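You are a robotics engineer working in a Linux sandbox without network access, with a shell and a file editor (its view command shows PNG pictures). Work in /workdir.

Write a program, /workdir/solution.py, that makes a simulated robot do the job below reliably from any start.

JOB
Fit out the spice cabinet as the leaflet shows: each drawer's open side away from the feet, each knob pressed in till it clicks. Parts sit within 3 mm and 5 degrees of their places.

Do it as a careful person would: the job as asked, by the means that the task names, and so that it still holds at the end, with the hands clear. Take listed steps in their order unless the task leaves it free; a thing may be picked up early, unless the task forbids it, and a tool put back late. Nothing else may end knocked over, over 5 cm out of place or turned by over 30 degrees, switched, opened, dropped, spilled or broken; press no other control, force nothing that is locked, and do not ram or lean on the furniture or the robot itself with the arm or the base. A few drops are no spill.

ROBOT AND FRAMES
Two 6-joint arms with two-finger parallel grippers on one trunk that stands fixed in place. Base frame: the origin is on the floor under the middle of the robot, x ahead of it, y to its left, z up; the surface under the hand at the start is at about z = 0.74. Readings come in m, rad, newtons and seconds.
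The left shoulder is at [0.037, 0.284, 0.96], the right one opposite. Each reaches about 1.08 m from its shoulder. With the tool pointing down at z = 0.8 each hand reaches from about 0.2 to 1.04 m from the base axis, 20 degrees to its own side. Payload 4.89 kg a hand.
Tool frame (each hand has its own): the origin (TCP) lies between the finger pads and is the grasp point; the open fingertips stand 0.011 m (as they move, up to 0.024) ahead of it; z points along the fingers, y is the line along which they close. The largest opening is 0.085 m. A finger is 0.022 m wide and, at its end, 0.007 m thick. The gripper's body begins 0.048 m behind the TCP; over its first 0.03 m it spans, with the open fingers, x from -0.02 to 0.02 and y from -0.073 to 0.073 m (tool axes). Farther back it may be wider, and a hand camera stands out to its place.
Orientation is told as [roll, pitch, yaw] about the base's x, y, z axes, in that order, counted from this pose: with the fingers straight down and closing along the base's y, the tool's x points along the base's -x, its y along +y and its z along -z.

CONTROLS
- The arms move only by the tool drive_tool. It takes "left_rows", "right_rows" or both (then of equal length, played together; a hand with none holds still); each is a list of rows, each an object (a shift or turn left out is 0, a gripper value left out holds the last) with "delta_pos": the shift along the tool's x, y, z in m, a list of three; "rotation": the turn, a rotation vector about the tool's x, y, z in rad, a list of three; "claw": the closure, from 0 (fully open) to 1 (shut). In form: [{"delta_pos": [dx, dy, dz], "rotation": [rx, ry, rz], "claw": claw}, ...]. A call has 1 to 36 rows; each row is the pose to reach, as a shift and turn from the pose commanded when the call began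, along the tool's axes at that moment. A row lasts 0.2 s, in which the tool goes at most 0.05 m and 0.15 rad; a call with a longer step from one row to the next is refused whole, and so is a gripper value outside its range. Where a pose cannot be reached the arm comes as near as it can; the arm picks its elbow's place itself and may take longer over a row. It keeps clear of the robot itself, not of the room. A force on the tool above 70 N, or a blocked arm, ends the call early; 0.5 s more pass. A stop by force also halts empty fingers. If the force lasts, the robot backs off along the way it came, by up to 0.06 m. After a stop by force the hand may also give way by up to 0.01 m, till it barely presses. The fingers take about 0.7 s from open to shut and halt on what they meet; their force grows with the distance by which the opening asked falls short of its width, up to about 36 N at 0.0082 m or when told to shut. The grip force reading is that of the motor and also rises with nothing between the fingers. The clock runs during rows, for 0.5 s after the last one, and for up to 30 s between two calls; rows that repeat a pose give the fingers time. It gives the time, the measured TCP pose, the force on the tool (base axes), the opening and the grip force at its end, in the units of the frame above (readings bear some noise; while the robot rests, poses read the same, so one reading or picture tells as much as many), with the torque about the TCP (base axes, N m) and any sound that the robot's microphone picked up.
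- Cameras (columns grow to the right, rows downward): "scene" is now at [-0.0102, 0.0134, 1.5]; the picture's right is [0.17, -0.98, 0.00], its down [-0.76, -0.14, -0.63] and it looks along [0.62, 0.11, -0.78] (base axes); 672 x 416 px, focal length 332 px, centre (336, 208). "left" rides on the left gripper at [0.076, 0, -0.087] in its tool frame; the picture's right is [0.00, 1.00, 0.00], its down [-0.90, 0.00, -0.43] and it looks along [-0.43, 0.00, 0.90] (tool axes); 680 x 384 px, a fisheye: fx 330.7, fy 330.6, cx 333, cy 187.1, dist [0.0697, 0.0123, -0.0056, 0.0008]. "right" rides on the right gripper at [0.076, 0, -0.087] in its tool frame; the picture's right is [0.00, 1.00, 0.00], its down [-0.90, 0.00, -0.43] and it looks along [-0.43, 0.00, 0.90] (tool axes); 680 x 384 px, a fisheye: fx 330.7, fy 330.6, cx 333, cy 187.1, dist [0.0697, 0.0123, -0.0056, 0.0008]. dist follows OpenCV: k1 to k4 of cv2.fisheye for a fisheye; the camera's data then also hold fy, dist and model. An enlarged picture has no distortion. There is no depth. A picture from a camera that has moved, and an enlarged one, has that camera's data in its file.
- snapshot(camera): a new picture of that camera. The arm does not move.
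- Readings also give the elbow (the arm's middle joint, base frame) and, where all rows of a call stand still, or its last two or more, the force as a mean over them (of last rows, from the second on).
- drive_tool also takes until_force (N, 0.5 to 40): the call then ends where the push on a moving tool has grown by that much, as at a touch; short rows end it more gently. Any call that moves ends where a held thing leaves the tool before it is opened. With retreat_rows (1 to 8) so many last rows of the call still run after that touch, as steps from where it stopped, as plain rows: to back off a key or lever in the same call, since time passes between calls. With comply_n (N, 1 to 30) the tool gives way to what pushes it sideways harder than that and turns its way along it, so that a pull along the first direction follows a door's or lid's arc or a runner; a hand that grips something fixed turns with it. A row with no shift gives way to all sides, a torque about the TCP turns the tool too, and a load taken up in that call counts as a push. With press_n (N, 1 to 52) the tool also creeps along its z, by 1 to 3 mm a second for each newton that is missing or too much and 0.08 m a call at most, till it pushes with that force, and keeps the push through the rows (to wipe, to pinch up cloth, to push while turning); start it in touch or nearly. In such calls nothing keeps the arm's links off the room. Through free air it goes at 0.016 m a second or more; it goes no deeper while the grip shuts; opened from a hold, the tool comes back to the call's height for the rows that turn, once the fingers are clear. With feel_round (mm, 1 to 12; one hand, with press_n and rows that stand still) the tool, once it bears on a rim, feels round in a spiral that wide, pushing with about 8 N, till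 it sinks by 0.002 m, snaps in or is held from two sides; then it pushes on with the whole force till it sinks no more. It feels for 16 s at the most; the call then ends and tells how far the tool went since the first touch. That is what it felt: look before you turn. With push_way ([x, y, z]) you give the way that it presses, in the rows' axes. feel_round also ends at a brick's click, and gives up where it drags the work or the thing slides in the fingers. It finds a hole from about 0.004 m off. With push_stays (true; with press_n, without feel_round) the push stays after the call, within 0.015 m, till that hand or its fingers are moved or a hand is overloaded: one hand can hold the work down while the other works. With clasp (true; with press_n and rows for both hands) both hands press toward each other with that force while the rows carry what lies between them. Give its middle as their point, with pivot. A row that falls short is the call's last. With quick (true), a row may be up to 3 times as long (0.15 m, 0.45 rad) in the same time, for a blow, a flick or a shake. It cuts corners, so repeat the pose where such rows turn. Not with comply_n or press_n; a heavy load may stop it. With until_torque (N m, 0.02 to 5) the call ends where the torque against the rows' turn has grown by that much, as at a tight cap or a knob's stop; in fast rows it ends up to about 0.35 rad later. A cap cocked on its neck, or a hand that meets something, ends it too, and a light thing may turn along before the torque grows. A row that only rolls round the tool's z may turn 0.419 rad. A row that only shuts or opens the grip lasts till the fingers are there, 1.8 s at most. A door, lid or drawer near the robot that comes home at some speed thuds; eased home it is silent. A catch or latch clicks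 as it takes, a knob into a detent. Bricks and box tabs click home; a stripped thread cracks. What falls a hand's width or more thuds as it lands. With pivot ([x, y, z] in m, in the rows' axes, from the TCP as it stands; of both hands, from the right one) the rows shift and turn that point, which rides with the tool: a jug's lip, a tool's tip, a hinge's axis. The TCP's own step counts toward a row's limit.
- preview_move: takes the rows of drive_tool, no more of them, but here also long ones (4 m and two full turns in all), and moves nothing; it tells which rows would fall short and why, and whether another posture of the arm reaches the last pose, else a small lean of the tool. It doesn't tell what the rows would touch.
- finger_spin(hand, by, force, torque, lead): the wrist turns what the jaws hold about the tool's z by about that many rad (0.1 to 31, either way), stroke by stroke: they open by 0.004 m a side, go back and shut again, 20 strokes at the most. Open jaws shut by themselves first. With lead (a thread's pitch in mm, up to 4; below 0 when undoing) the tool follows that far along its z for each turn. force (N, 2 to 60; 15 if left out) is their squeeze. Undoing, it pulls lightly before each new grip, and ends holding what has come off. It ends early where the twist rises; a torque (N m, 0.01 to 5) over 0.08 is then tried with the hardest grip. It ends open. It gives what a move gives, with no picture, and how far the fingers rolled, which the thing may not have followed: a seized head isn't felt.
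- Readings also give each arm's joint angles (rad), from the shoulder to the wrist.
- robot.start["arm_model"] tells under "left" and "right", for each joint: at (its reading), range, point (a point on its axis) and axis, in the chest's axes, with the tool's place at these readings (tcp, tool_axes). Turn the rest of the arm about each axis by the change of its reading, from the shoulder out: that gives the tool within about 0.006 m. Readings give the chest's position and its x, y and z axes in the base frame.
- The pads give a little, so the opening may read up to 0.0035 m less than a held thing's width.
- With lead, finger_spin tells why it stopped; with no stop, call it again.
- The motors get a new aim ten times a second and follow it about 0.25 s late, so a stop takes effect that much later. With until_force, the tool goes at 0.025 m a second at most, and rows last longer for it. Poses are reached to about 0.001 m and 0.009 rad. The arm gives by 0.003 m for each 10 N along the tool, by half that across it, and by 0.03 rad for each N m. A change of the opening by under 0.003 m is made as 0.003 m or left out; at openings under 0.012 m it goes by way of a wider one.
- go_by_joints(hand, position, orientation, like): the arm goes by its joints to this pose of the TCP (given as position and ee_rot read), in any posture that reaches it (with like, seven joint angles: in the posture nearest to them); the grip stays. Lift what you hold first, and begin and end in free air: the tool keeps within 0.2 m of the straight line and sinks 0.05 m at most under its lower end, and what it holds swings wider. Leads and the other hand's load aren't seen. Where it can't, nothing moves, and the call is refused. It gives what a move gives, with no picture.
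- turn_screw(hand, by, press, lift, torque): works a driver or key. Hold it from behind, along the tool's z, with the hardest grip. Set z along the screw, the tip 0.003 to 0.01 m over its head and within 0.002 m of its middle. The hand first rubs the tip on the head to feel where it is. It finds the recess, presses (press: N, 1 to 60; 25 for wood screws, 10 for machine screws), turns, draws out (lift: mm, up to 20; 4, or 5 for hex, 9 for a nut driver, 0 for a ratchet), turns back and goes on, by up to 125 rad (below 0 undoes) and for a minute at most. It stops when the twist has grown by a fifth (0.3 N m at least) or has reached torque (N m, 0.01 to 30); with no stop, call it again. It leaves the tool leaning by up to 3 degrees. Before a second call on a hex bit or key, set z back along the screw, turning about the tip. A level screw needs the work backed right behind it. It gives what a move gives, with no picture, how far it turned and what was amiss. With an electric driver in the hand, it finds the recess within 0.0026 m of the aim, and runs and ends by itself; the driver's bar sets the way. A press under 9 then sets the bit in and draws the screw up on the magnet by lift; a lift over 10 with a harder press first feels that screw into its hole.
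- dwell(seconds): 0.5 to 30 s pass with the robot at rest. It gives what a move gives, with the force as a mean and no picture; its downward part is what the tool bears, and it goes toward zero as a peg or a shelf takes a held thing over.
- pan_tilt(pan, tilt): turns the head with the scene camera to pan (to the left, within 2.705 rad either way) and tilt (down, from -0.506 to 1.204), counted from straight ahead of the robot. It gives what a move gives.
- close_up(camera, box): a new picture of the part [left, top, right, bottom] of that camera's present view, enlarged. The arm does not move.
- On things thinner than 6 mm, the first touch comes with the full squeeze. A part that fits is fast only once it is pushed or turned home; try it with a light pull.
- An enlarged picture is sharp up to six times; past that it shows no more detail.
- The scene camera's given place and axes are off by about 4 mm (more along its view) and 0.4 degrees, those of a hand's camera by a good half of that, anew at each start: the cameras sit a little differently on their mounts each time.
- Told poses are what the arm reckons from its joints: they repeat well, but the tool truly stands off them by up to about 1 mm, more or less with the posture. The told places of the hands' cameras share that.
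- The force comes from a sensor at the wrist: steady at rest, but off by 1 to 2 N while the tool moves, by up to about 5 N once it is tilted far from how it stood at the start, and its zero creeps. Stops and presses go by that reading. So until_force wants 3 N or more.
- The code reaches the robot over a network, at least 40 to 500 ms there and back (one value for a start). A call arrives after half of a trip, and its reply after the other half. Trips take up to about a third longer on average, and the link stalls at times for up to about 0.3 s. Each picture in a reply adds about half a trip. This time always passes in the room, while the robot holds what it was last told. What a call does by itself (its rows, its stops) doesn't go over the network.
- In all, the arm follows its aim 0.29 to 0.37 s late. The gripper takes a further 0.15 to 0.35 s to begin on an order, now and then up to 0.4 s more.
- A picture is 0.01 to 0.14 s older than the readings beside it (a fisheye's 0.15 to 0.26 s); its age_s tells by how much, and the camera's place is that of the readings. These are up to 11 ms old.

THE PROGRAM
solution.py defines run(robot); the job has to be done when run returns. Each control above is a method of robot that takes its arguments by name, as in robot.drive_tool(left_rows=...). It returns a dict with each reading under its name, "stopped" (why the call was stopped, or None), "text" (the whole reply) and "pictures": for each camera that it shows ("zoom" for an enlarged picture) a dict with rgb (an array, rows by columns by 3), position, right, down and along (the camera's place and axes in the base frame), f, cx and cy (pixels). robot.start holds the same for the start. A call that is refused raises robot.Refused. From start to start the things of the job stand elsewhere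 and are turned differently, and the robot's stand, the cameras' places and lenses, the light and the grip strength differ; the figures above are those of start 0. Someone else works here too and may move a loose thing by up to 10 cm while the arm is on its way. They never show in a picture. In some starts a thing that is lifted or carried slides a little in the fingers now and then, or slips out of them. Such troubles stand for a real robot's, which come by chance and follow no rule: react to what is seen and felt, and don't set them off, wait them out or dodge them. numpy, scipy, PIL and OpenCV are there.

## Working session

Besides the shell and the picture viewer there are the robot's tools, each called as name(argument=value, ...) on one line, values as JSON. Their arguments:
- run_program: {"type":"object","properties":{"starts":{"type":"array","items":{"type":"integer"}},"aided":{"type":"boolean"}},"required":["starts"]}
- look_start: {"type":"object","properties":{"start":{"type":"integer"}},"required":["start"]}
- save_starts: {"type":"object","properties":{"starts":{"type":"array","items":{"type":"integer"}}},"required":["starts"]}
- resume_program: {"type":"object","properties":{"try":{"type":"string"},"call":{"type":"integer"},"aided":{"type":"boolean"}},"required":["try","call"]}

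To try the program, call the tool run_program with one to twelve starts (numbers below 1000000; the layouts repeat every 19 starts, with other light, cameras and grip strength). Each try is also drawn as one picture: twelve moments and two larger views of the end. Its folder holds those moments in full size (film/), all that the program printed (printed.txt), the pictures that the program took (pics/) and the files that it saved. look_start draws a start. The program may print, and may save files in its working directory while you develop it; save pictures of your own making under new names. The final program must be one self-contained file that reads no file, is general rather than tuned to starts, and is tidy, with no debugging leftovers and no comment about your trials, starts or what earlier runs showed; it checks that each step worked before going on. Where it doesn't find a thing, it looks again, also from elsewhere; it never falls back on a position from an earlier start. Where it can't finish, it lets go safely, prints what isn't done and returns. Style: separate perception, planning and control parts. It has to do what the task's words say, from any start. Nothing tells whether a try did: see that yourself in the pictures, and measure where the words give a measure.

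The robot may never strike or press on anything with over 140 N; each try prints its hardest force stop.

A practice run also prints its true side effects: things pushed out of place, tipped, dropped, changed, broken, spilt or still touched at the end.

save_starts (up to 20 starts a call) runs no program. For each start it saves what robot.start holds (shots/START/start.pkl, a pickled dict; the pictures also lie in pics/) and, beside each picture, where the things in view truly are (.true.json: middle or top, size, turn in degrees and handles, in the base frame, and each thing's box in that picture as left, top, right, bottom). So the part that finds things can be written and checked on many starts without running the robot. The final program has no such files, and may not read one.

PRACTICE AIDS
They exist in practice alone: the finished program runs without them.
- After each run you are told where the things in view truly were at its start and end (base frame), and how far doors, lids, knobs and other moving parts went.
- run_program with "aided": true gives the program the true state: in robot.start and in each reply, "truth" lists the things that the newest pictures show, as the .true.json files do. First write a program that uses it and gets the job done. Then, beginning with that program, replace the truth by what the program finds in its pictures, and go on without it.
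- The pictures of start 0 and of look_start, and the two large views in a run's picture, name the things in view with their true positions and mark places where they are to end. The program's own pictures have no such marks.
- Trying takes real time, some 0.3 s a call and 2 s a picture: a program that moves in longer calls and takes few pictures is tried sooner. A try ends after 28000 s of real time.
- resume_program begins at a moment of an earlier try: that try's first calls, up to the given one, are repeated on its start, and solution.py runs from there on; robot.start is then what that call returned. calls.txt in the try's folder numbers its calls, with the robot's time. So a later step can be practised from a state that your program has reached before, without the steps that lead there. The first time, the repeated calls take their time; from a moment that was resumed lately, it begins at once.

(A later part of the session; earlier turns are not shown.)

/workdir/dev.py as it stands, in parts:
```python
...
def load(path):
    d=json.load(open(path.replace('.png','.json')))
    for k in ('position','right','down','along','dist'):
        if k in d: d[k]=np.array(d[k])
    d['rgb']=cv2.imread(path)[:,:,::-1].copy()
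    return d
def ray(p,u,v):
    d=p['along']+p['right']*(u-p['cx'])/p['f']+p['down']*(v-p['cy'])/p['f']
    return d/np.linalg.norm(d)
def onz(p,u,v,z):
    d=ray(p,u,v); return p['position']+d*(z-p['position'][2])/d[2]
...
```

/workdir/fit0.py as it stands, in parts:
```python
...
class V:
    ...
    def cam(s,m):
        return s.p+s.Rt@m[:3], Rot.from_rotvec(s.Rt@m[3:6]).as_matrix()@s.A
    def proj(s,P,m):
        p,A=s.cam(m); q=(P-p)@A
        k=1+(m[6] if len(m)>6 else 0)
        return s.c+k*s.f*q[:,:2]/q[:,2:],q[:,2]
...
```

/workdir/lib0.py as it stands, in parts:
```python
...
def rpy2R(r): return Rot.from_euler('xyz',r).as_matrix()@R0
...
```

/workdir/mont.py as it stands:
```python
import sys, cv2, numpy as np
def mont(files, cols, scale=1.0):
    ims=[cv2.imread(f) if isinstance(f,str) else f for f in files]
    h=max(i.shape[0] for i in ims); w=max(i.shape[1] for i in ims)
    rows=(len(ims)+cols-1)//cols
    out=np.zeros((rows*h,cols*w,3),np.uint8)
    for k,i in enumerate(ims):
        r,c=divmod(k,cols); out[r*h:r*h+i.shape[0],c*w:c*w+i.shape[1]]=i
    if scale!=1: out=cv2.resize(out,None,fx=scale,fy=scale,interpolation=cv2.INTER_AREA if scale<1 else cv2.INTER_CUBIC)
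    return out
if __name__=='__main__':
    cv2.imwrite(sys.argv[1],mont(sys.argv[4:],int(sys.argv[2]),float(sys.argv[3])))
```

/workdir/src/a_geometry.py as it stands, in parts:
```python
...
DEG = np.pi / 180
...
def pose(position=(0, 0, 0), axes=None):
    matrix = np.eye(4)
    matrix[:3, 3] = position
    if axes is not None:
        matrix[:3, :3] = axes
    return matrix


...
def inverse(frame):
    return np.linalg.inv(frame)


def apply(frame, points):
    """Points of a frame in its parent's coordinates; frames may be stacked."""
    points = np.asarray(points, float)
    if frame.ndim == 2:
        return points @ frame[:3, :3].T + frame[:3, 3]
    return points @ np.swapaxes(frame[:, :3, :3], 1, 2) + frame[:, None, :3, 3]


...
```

View /workdir/tmp/a.png

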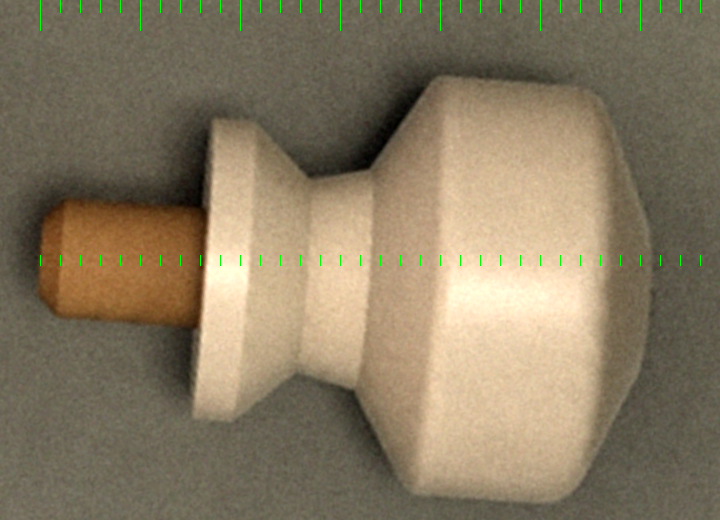

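run_program(starts=[2,4,6,9,10,18], aided=true)

```text
start 2: the program ran to its end; ended at 8 s after 4 calls; force stops 0; side effects: none; picture: runs/006_start2/film.png
truly, at the start (base frame, m): three-groove shelf middle [0.635, -0.275, 0.784], turned -90.0 degrees; one-groove shelf middle [0.575, -0.275, 0.784], turned -90.0 degrees; partition middle [0.495, -0.205, 0.784], turned -90.0 degrees; partition middle [0.495, -0.275, 0.784], turned -90.0 degrees; partition middle [0.495, -0.345, 0.784], turned -90.0 degrees; small spice drawer middle [0.625, 0.368, 0.787], turned -90.0 degrees; small spice drawer middle [0.625, 0.275, 0.787], turned -90.0 degrees; small spice drawer middle [0.73, -0.049, 0.785], turned 174.0 degrees; medium spice drawer middle [0.525, 0.34, 0.787], turned -90.0 degrees; medium spice drawer middle [0.532, 0.17, 0.787], turned 171.0 degrees; long spice drawer middle [0.393, 0.32, 0.787], turned -103.0 degrees; peg knob middle [0.36, -0.318, 0.76], turned -40.0 degrees; peg knob middle [0.397, 0.02, 0.76], turned -162.0 degrees; peg knob middle [0.371, -0.166, 0.76], turned 106.0 degrees; peg knob middle [0.384, -0.255, 0.76], turned -93.0 degrees; peg knob middle [0.372, -0.116, 0.76], turned -40.0 degrees
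truly, at the end (base frame, m): three-groove shelf middle [0.635, -0.275, 0.784], turned -90.0 degrees; one-groove shelf middle [0.575, -0.275, 0.784], turned -90.0 degrees; partition middle [0.495, -0.205, 0.784], turned -90.0 degrees; partition middle [0.495, -0.275, 0.784], turned -90.0 degrees; partition middle [0.495, -0.345, 0.784], turned -90.0 degrees; small spice drawer middle [0.625, 0.368, 0.787], turned -90.0 degrees; small spice drawer middle [0.625, 0.275, 0.787], turned -90.0 degrees; small spice drawer middle [0.73, -0.049, 0.785], turned 174.0 degrees; medium spice drawer middle [0.525, 0.34, 0.787], turned -90.0 degrees; medium spice drawer middle [0.532, 0.17, 0.787], turned 171.0 degrees; long spice drawer middle [0.393, 0.32, 0.787], turned -103.0 degrees; peg knob middle [0.36, -0.318, 0.76], turned -40.0 degrees; peg knob middle [0.397, 0.02, 0.76], turned -162.0 degrees; peg knob middle [0.371, -0.166, 0.76], turned 106.0 degrees; peg knob middle [0.384, -0.255, 0.76], turned -93.0 degrees; peg knob middle [0.372, -0.116, 0.76], turned -40.0 degrees

start 4: the program ran to its end; ended at 7 s after 4 calls; force stops 0; side effects: none; picture: runs/006_start4/film.png
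truly, at the start (base frame, m): three-groove shelf middle [0.735, -0.275, 0.784], turned -90.0 degrees; one-groove shelf middle [0.675, -0.275, 0.784], turned -90.0 degrees; partition middle [0.595, -0.205, 0.784], turned -90.0 degrees; partition middle [0.595, -0.275, 0.784], turned -90.0 degrees; partition middle [0.595, -0.345, 0.784], turned -90.0 degrees; small spice drawer middle [0.725, 0.368, 0.787], turned -90.0 degrees; small spice drawer middle [0.725, 0.275, 0.787], turned -90.0 degrees; small spice drawer middle [0.808, 0.078, 0.784], turned -164.0 degrees; medium spice drawer middle [0.625, 0.34, 0.787], turned -90.0 degrees; medium spice drawer middle [0.611, 0.218, 0.787], turned 47.0 degrees; long spice drawer middle [0.479, 0.304, 0.787], turned -103.0 degrees; peg knob middle [0.465, -0.019, 0.76], turned 52.0 degrees; peg knob middle [0.606, -0.163, 0.76], turned 11.0 degrees; peg knob middle [0.49, -0.174, 0.761], turned -168.0 degrees; peg knob middle [0.555, -0.16, 0.76], turned 45.0 degrees; peg knob middle [0.538, -0.332, 0.76], turned 23.0 degrees
truly, at the end (base frame, m): three-groove shelf middle [0.735, -0.275, 0.784], turned -90.0 degrees; one-groove shelf middle [0.675, -0.275, 0.784], turned -90.0 degrees; partition middle [0.595, -0.205, 0.784], turned -90.0 degrees; partition middle [0.595, -0.275, 0.784], turned -90.0 degrees; partition middle [0.595, -0.345, 0.784], turned -90.0 degrees; small spice drawer middle [0.725, 0.368, 0.787], turned -90.0 degrees; small spice drawer middle [0.725, 0.275, 0.787], turned -90.0 degrees; small spice drawer middle [0.808, 0.078, 0.784], turned -164.0 degrees; medium spice drawer middle [0.625, 0.34, 0.787], turned -90.0 degrees; medium spice drawer middle [0.611, 0.218, 0.787], turned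 47.0 degrees; long spice drawer middle [0.479, 0.304, 0.787], turned -103.0 degrees; peg knob middle [0.465, -0.019, 0.76], turned 52.0 degrees; peg knob middle [0.606, -0.163, 0.76], turned 11.0 degrees; peg knob middle [0.49, -0.174, 0.761], turned -168.0 degrees; peg knob middle [0.555, -0.16, 0.76], turned 45.0 degrees; peg knob middle [0.538, -0.332, 0.76], turned 23.0 degrees

start 6: the program ran to its end; ended at 7 s after 4 calls; force stops 0; side effects: none; picture: runs/006_start6/film.png
truly, at the start (base frame, m): three-groove shelf middle [0.685, -0.275, 0.784], turned -90.0 degrees; one-groove shelf middle [0.625, -0.275, 0.784], turned -90.0 degrees; partition middle [0.545, -0.205, 0.784], turned -90.0 degrees; partition middle [0.545, -0.275, 0.784], turned -90.0 degrees; partition middle [0.545, -0.345, 0.784], turned -90.0 degrees; small spice drawer middle [0.635, 0.372, 0.787], turned -2.0 degrees; small spice drawer middle [0.649, 0.278, 0.787], turned -109.0 degrees; small spice drawer middle [0.77, 0.057, 0.781], turned -64.0 degrees; medium spice drawer middle [0.425, 0.324, 0.787], turned -92.0 degrees; medium spice drawer middle [0.551, 0.204, 0.787], turned 167.0 degrees; long spice drawer middle [0.423, 0.168, 0.787], turned -85.0 degrees; peg knob middle [0.439, -0.169, 0.76], turned 64.0 degrees; peg knob middle [0.489, -0.223, 0.76], turned 127.0 degrees; peg knob middle [0.412, -0.236, 0.76], turned 78.0 degrees; peg knob middle [0.572, -0.143, 0.76], turned 20.0 degrees; peg knob middle [0.726, -0.269, 0.76], turned 30.0 degrees
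truly, at the end (base frame, m): three-groove shelf middle [0.685, -0.275, 0.784], turned -90.0 degrees; one-groove shelf middle [0.625, -0.275, 0.784], turned -90.0 degrees; partition middle [0.545, -0.205, 0.784], turned -90.0 degrees; partition middle [0.545, -0.275, 0.784], turned -90.0 degrees; partition middle [0.545, -0.345, 0.784], turned -90.0 degrees; small spice drawer middle [0.635, 0.372, 0.787], turned -2.0 degrees; small spice drawer middle [0.649, 0.278, 0.787], turned -109.0 degrees; small spice drawer middle [0.77, 0.057, 0.781], turned -64.0 degrees; medium spice drawer middle [0.425, 0.324, 0.787], turned -92.0 degrees; medium spice drawer middle [0.551, 0.204, 0.787], turned 167.0 degrees; long spice drawer middle [0.423, 0.168, 0.787], turned -85.0 degrees; peg knob middle [0.439, -0.169, 0.76], turned 64.0 degrees; peg knob middle [0.489, -0.223, 0.76], turned 127.0 degrees; peg knob middle [0.412, -0.236, 0.76], turned 78.0 degrees; peg knob middle [0.572, -0.143, 0.76], turned 20.0 degrees; peg knob middle [0.726, -0.269, 0.76], turned 30.0 degrees

start 9: the program ran to its end; ended at 8 s after 4 calls; force stops 0; side effects: none; picture: runs/006_start9/film.png
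truly, at the start (base frame, m): three-groove shelf middle [0.585, -0.125, 0.784], turned -90.0 degrees; one-groove shelf middle [0.525, -0.125, 0.784], turned -90.0 degrees; partition middle [0.445, -0.055, 0.784], turned -90.0 degrees; partition middle [0.445, -0.125, 0.784], turned -90.0 degrees; partition middle [0.445, -0.195, 0.784], turned -90.0 degrees; small spice drawer middle [0.575, 0.518, 0.787], turned -90.0 degrees; small spice drawer middle [0.547, 0.417, 0.787], turned 107.0 degrees; small spice drawer middle [0.675, 0.24, 0.769], turned -178.0 degrees; medium spice drawer middle [0.475, 0.49, 0.787], turned -90.0 degrees; medium spice drawer middle [0.475, 0.36, 0.787], turned -90.0 degrees; long spice drawer middle [0.336, 0.443, 0.787], turned 61.0 degrees; peg knob middle [0.339, 0.182, 0.76], turned -2.0 degrees; peg knob middle [0.331, 0.081, 0.76], turned 38.0 degrees; peg knob middle [0.434, -0.089, 0.76], turned -13.0 degrees; peg knob middle [0.316, -0.166, 0.76], turned -54.0 degrees; peg knob middle [0.385, -0.048, 0.76], turned -97.0 degrees
truly, at the end (base frame, m): three-groove shelf middle [0.585, -0.125, 0.784], turned -90.0 degrees; one-groove shelf middle [0.525, -0.125, 0.784], turned -90.0 degrees; partition middle [0.445, -0.055, 0.784], turned -90.0 degrees; partition middle [0.445, -0.125, 0.784], turned -90.0 degrees; partition middle [0.445, -0.195, 0.784], turned -90.0 degrees; small spice drawer middle [0.575, 0.518, 0.787], turned -90.0 degrees; small spice drawer middle [0.547, 0.417, 0.787], turned 107.0 degrees; small spice drawer middle [0.675, 0.24, 0.769], turned -178.0 degrees; medium spice drawer middle [0.475, 0.49, 0.787], turned -90.0 degrees; medium spice drawer middle [0.475, 0.36, 0.787], turned -90.0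 degrees; long spice drawer middle [0.336, 0.443, 0.787], turned 61.0 degrees; peg knob middle [0.339, 0.182, 0.76], turned -2.0 degrees; peg knob middle [0.331, 0.081, 0.76], turned 38.0 degrees; peg knob middle [0.434, -0.089, 0.76], turned -13.0 degrees; peg knob middle [0.316, -0.166, 0.76], turned -54.0 degrees; peg knob middle [0.385, -0.048, 0.76], turned -97.0 degrees

start 10: the program ran to its end; ended at 8 s after 4 calls; force stops 0; side effects: none; picture: runs/006_start10/film.png
truly, at the start (base frame, m): three-groove shelf middle [0.635, -0.325, 0.784], turned -90.0 degrees; one-groove shelf middle [0.575, -0.325, 0.784], turned -90.0 degrees; partition middle [0.495, -0.255, 0.784], turned -90.0 degrees; partition middle [0.495, -0.325, 0.784], turned -90.0 degrees; partition middle [0.495, -0.395, 0.784], turned -90.0 degrees; small spice drawer middle [0.625, 0.318, 0.787], turned -90.0 degrees; small spice drawer middle [0.606, 0.233, 0.787], turned -81.0 degrees; small spice drawer middle [0.724, -0.085, 0.78], turned -72.0 degrees; medium spice drawer middle [0.525, 0.29, 0.787], turned -90.0 degrees; medium spice drawer middle [0.378, 0.278, 0.787], turned 104.0 degrees; long spice drawer middle [0.458, 0.283, 0.787], turned 93.0 degrees; peg knob middle [0.386, -0.154, 0.76], turned -168.0 degrees; peg knob middle [0.468, -0.224, 0.76], turned 118.0 degrees; peg knob middle [0.438, -0.337, 0.76], turned -128.0 degrees; peg knob middle [0.364, -0.34, 0.76], turned 11.0 degrees; peg knob middle [0.41, -0.388, 0.767], turned -90.0 degrees
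truly, at the end (base frame, m): three-groove shelf middle [0.635, -0.325, 0.784], turned -90.0 degrees; one-groove shelf middle [0.575, -0.325, 0.784], turned -90.0 degrees; partition middle [0.495, -0.255, 0.784], turned -90.0 degrees; partition middle [0.495, -0.325, 0.784], turned -90.0 degrees; partition middle [0.495, -0.395, 0.784], turned -90.0 degrees; small spice drawer middle [0.625, 0.318, 0.787], turned -90.0 degrees; small spice drawer middle [0.606, 0.233, 0.787], turned -81.0 degrees; small spice drawer middle [0.724, -0.085, 0.78], turned -72.0 degrees; medium spice drawer middle [0.525, 0.29, 0.787], turned -90.0 degrees; medium spice drawer middle [0.378, 0.278, 0.787], turned 104.0 degrees; long spice drawer middle [0.458, 0.283, 0.787], turned 93.0 degrees; peg knob middle [0.386, -0.154, 0.76], turned -168.0 degrees; peg knob middle [0.468, -0.224, 0.76], turned 118.0 degrees; peg knob middle [0.438, -0.337, 0.76], turned -128.0 degrees; peg knob middle [0.364, -0.34, 0.76], turned 11.0 degrees; peg knob middle [0.41, -0.388, 0.767], turned -90.0 degrees

start 18: the program ran to its end; ended at 10 s after 4 calls; force stops 0; side effects: none; picture: runs/006_start18/film.png
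truly, at the start (base frame, m): three-groove shelf middle [0.735, -0.175, 0.784], turned -90.0 degrees; one-groove shelf middle [0.675, -0.175, 0.784], turned -90.0 degrees; partition middle [0.595, -0.105, 0.784], turned -90.0 degrees; partition middle [0.595, -0.175, 0.784], turned -90.0 degrees; partition middle [0.595, -0.245, 0.784], turned -90.0 degrees; small spice drawer middle [0.694, 0.492, 0.787], turned -79.0 degrees; small spice drawer middle [0.725, 0.375, 0.787], turned -90.0 degrees; small spice drawer middle [0.822, 0.028, 0.785], turned -16.0 degrees; medium spice drawer middle [0.625, 0.44, 0.787], turned -90.0 degrees; medium spice drawer middle [0.625, 0.31, 0.787], turned -90.0 degrees; long spice drawer middle [0.543, 0.359, 0.787], turned 86.0 degrees; peg knob middle [0.483, -0.01, 0.76], turned 178.0 degrees; peg knob middle [0.592, -0.138, 0.76], turned 96.0 degrees; peg knob middle [0.471, -0.114, 0.76], turned 26.0 degrees; peg knob middle [0.537, -0.08, 0.76], turned 138.0 degrees; peg knob middle [0.46, -0.237, 0.76], turned -69.0 degrees
truly, at the end (base frame, m): three-groove shelf middle [0.735, -0.175, 0.784], turned -90.0 degrees; one-groove shelf middle [0.675, -0.175, 0.784], turned -90.0 degrees; partition middle [0.595, -0.105, 0.784], turned -90.0 degrees; partition middle [0.595, -0.175, 0.784], turned -90.0 degrees; partition middle [0.595, -0.245, 0.784], turned -90.0 degrees; small spice drawer middle [0.694, 0.492, 0.787], turned -79.0 degrees; small spice drawer middle [0.725, 0.375, 0.787], turned -90.0 degrees; small spice drawer middle [0.822, 0.028, 0.785], turned -16.0 degrees; medium spice drawer middle [0.625, 0.44, 0.787], turned -90.0 degrees; medium spice drawer middle [0.625, 0.31, 0.787], turned -90.0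 degrees; long spice drawer middle [0.543, 0.359, 0.787], turned 86.0 degrees; peg knob middle [0.483, -0.01, 0.76], turned 178.0 degrees; peg knob middle [0.592, -0.138, 0.76], turned 96.0 degrees; peg knob middle [0.471, -0.114, 0.76], turned 26.0 degrees; peg knob middle [0.537, -0.08, 0.76], turned 138.0 degrees; peg knob middle [0.46, -0.237, 0.76], turned -69.0 degrees
```

```bash
cd /workdir; ls runs; python3 mont.py tmp/a.png 3 0.6 $(for s in 2 4 6 9 10 18; do ls runs/*_start$s/pics/*zoom.png | tail -1; done)
```

```text
002_start1
003_start0
004_start0
005_start0
006_start10
006_start18
006_start2
006_start4
006_start6
006_start9
```

View /workdir/tmp/a.png

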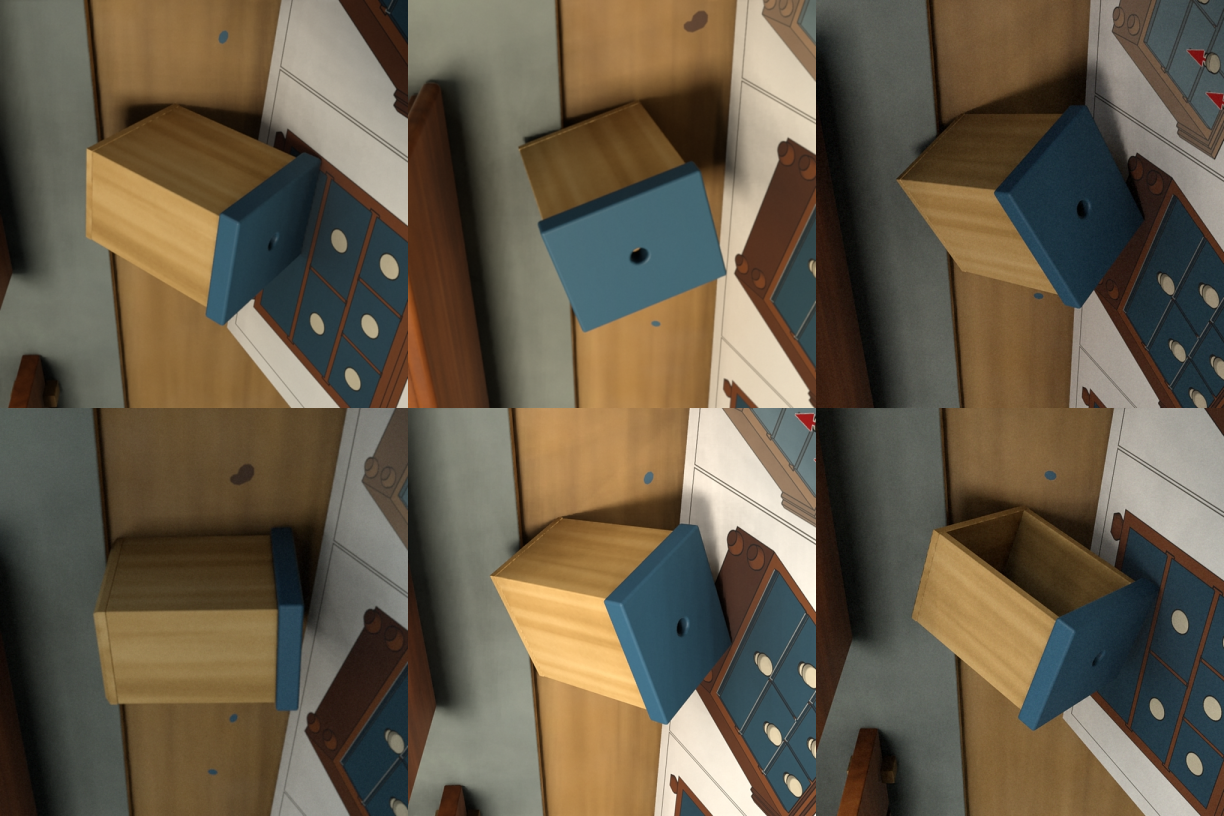

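```bash
cd /workdir; cat > meas3.py <<'EOF'
from fit0 import *
exec(open('src/a_geometry.py').read())
L=pickle.load(open('runs/005_start0/log.pkl','rb'))
m=np.load('tmp/q_right0.npy')[23:30]
ims=[]
for k,l in enumerate([l for l in L if l['tag']=='grip']):
    if k in(2,3): continue
    v=V(l); T=pose(np.array(l['last']['left_position'])+[-0.0016,0,0],rpy2R(l['last']['left_ee_rot']))
    a=np.arange(-0.11,0.11,0.0005); z=np.arange(-0.22,0.04,0.0005)
    A,Z=np.meshgrid(a,z)
    P=np.stack([A,0*A,Z],-1) if k==0 else np.stack([0*A+0.012,A,Z],-1)
    uv=v.proj(apply(T,P.reshape(-1,3)),m)[0].reshape(*A.shape,2).astype('f4')
    im=cv2.remap(v.rgb,uv[...,0],uv[...,1],cv2.INTER_CUBIC)[:,:,::-1]
    im=(255*(im/255.)**0.5).astype('u1').copy()
    for i in range(0,len(a),40): cv2.line(im,(i+20,0),(i+20,len(z)),(0,255,0) if i+20!=220 else (0,0,255),1)
    for i in range(0,len(z),40): cv2.line(im,(0,i),(len(a),i),(0,255,0) if i!=440 else (0,0,255),1)
    ims.append(im); print(l['last']['left_finger_gap'],apply(inverse(T),v.cam(m)[0]))
cv2.imwrite('tmp/a.png',mont(ims,3,1.1))
# leaflet
from dev import *
p=load('runs/003_start0/pics/001_zoom.png'); q=load('runs/003_start0/pics/006_zoom.png')
br=onz(q,654,60,0.74); print('bottom right',br)
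for lean in(15,20,25):
    n=np.array([-np.cos(lean*DEG),0,np.sin(lean*DEG)])
    def onp(p,u,v): d=ray(p,u,v); return p['position']+d*((br-p['position'])@n)/(d@n)
    print(lean,np.round(onp(p,72,25),4),np.round(onp(p,601,63),4),np.round(onp(p,56,350),4),np.round(onp(p,540,414),4))
EOF
python3 meas3.py
```

```text
0.0 [ 0.05210433 -0.35354273 -0.17182772]
0.0 [ 0.35353167  0.05226037 -0.17152978]
0.0846 [ 0.35353446  0.05226658 -0.17153172]
bottom right [ 0.83607544 -0.19793734  0.74      ]
15 [0.914  0.2156 1.031 ] [ 0.9154 -0.1768  1.0361] [0.8442 0.2242 0.7702] [ 0.8422 -0.1999  0.763 ]
20 [0.9376 0.2207 1.019 ] [ 0.9395 -0.1817  1.024 ] [0.8464 0.2248 0.7683] [ 0.8439 -0.2003  0.7615]
25 [0.9607 0.2258 1.0073] [ 0.963  -0.1865  1.0122] [0.8484 0.2253 0.7665] [ 0.8455 -0.2007  0.7602]
```

View /workdir/tmp/a.png

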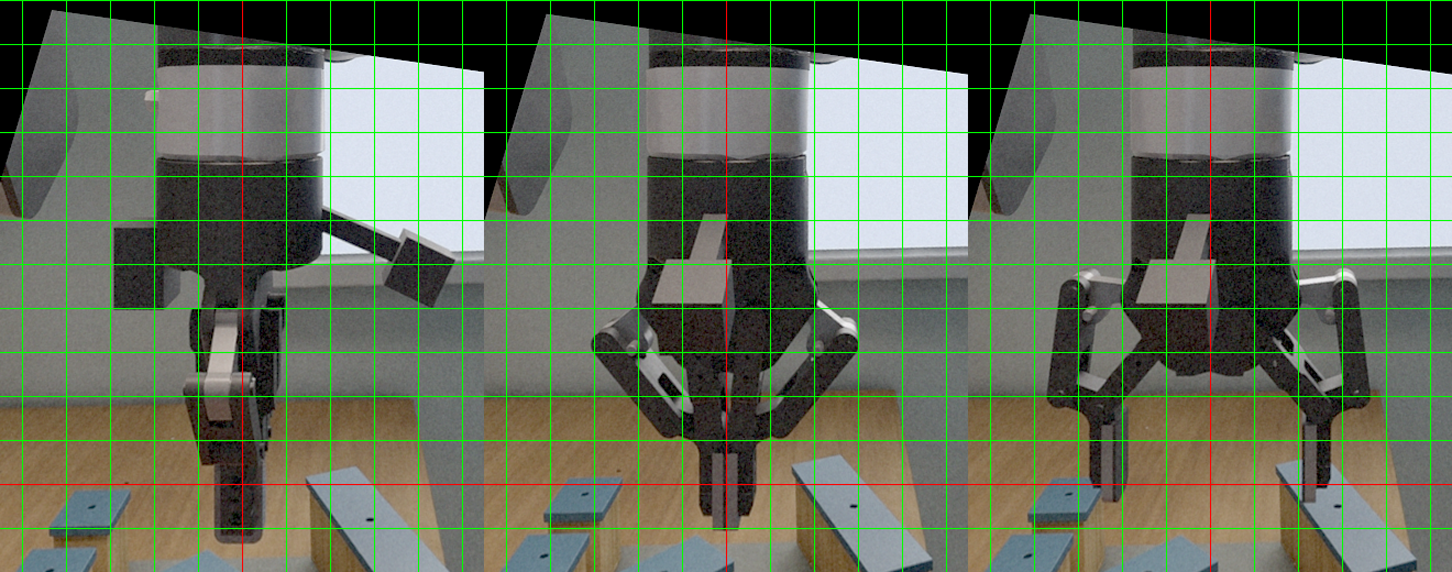

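```bash
cd /workdir; cat > col.py <<'EOF'
import pickle,json,numpy as np,cv2
def proj(p,P):
    q=(np.array(P)-p['position'])@np.stack([p['right'],p['down'],p['along']],1)
    if 'dist' not in p: return np.array([p['cx'],p['cy']])+p['f']*q[:2]/q[2]
    r=np.hypot(*q[:2]); t=np.arctan2(r,q[2]); k=p['dist']; td=t*(1+k[0]*t**2+k[1]*t**4+k[2]*t**6+k[3]*t**8)
    return np.array([p['cx'],p['cy']])+p['f']*td*q[:2]/r
for s in range(19):
    d=pickle.load(open(f'shots/{s}/start.pkl','rb')); T=json.load(open(f'shots/{s}/pics/000_scene.true.json'))['things']
    sh=[t for t in T if t['name']=='one-groove shelf'][0]['centre']; o=np.array([sh[0]-0.045,sh[1]+0.275,0])
    med=[t for t in T if t['name'].startswith('small')][0]['centre']
    for cam in('scene','left','right')[s%3:s%3+1] if s>2 else ('scene','left','right'):
        p=d['pictures'][cam]; im=cv2.blur(p['rgb'].astype('f4'),(3,3))
        def c(P):
            u,v=np.round(proj(p,P)).astype(int)
            if not(0<=u<im.shape[1] and 0<=v<im.shape[0]): return np.full(3,np.nan)
            return im[v,u]
        f=lambda x:np.array([np.log((x[0]+4)/(x[1]+4)),np.log((x[1]+4)/(x[2]+4))])
        mat=c(o+[0.075,-0.385 if cam=='right' else -0.14,0.749]) if cam!='left' else c(o+[0.13,0.13,0.749])
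        pts=dict(red=c(o+[0.04,0,0.755]),table=c(o+[0.1,-0.45 if cam!='left' else 0.45,0.74]),blue=c(np.array(med)+[0.012,0.012,0.039]),rack=c(o+[-0.12,-0.27,0.759]))
        print(s,cam[0],'mat',np.round(mat),np.round(f(mat),2),' '.join(f'{k} {np.round(f(v)-f(mat),2)} {v.max():.0f}' for k,v in pts.items()))
EOF
python3 col.py 2>/dev/null
```

```text
0 s mat [88. 87. 74.] [0.01 0.16] red [0.6  0.59] 118 table [0.28 0.41] 95 blue [-0.53 -0.34] 71 rack [0.23 0.32] 147
0 l mat [122. 119. 103.] [0.02 0.14] red [0.52 0.49] 170 table [0.29 0.42] 129 blue [-0.47 -0.29] 95 rack [0.27 0.35] 195
0 r mat [83. 82. 72.] [0.01 0.13] red [0.54 0.49] 140 table [0.3  0.39] 104 blue [nan nan] nan rack [nan nan] nan
1 s mat [102. 111. 104.] [-0.08  0.06] red [0.52 0.5 ] 138 table [0.28 0.41] 106 blue [-0.46 -0.3 ] 89 rack [0.29 0.35] 156
1 l mat [73. 84. 80.] [-0.14  0.05] red [0.53 0.36] 155 table [-0.33 -0.26] 54 blue [-0.48 -0.29] 102 rack [nan nan] nan
1 r mat [93. 93. 83.] [-0.    0.11] red [0.48 0.42] 162 table [0.28 0.4 ] 121 blue [nan nan] nan rack [nan nan] nan
2 s mat [100.  97.  83.] [0.03 0.14] red [0.61 0.56] 134 table [0.29 0.43] 107 blue [-0.56 -0.38] 52 rack [0.28 0.29] 161
2 l mat [130. 133. 120.] [-0.02  0.1 ] red [0.51 0.45] 164 table [0.29 0.4 ] 82 blue [-0.49 -0.33] 59 rack [0.3  0.37] 183
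2 r mat [87. 86. 76.] [0.01 0.12] red [0.5  0.46] 161 table [0.26 0.4 ] 113 blue [nan nan] nan rack [nan nan] nan
3 s mat [106. 105.  89.] [0.01 0.15] red [0.6  0.59] 132 table [0.28 0.41] 109 blue [-0.53 -0.32] 79 rack [0.27 0.33] 127
4 l mat [150. 149. 129.] [0.01 0.14] red [0.5  0.42] 189 table [0.28 0.4 ] 162 blue [-0.43 -0.26] 120 rack [0.29 0.35] 196
5 r mat [92. 97. 90.] [-0.04  0.07] red [0.5  0.46] 161 table [0.27 0.34] 128 blue [nan nan] nan rack [nan nan] nan
6 s mat [85. 87. 78.] [-0.02  0.1 ] red [0.58 0.54] 125 table [0.31 0.42] 109 blue [-0.49 -0.32] 82 rack [0.3  0.36] 135
7 l mat [119. 115.  95.] [0.04 0.18] red [0.52 0.59] 158 table [-0.42 -0.29] 80 blue [-0.45 -0.28] 91 rack [0.29 0.37] 159
8 r mat [90. 97. 95.] [-0.07  0.02] red [0.54 0.49] 141 table [0.3  0.39] 122 blue [-0.02 -0.11] 82 rack [0.32 0.34] 146
9 s mat [86. 92. 88.] [-0.06  0.04] red [0.59 0.56] 122 table [0.27 0.41] 81 blue [-0.59 -0.34] 61 rack [0.28 0.33] 146
10 l mat [154. 157. 144.] [-0.02  0.08] red [0.5  0.45] 215 table [-0.28 -0.22] 126 blue [-0.44 -0.27] 137 rack [0.3  0.37] 230
11 r mat [105.  57.  22.] [0.58 0.87] red [-0.06 -0.18] 136 table [-0.34 -0.26] 102 blue [nan nan] nan rack [nan nan] nan
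12 s mat [91. 96. 89.] [-0.05  0.07] red [0.6  0.57] 123 table [0.3  0.43] 111 blue [-0.49 -0.29] 86 rack [0.31 0.37] 129
13 l mat [103. 106.  91.] [-0.03  0.14] red [0.54 0.42] 151 table [0.29 0.42] 118 blue [-0.44 -0.3 ] 93 rack [0.33 0.4 ] 174
14 r mat [54. 55. 49.] [-0.03  0.12] red [0.57 0.5 ] 97 table [0.31 0.41] 78 blue [nan nan] nan rack [nan nan] nan
15 s mat [75. 78. 73.] [-0.04  0.07] red [0.63 0.58] 98 table [0.27 0.42] 104 blue [-0.04 -0.04] 54 rack [0.2  0.23] 114
16 l mat [65. 69. 61.] [-0.05  0.1 ] red [0.55 0.49] 102 table [-0.45 -0.31] 54 blue [-0.48 -0.32] 58 rack [0.35 0.41] 114
17 r mat [121. 124. 115.] [-0.02  0.07] red [0.51 0.49] 195 table [0.27 0.34] 167 blue [nan nan] nan rack [nan nan] nan
18 s mat [87. 90. 83.] [-0.03  0.07] red [0.58 0.56] 122 table [0.27 0.41] 115 blue [0.12 0.12] 83 rack [0.29 0.34] 155
```

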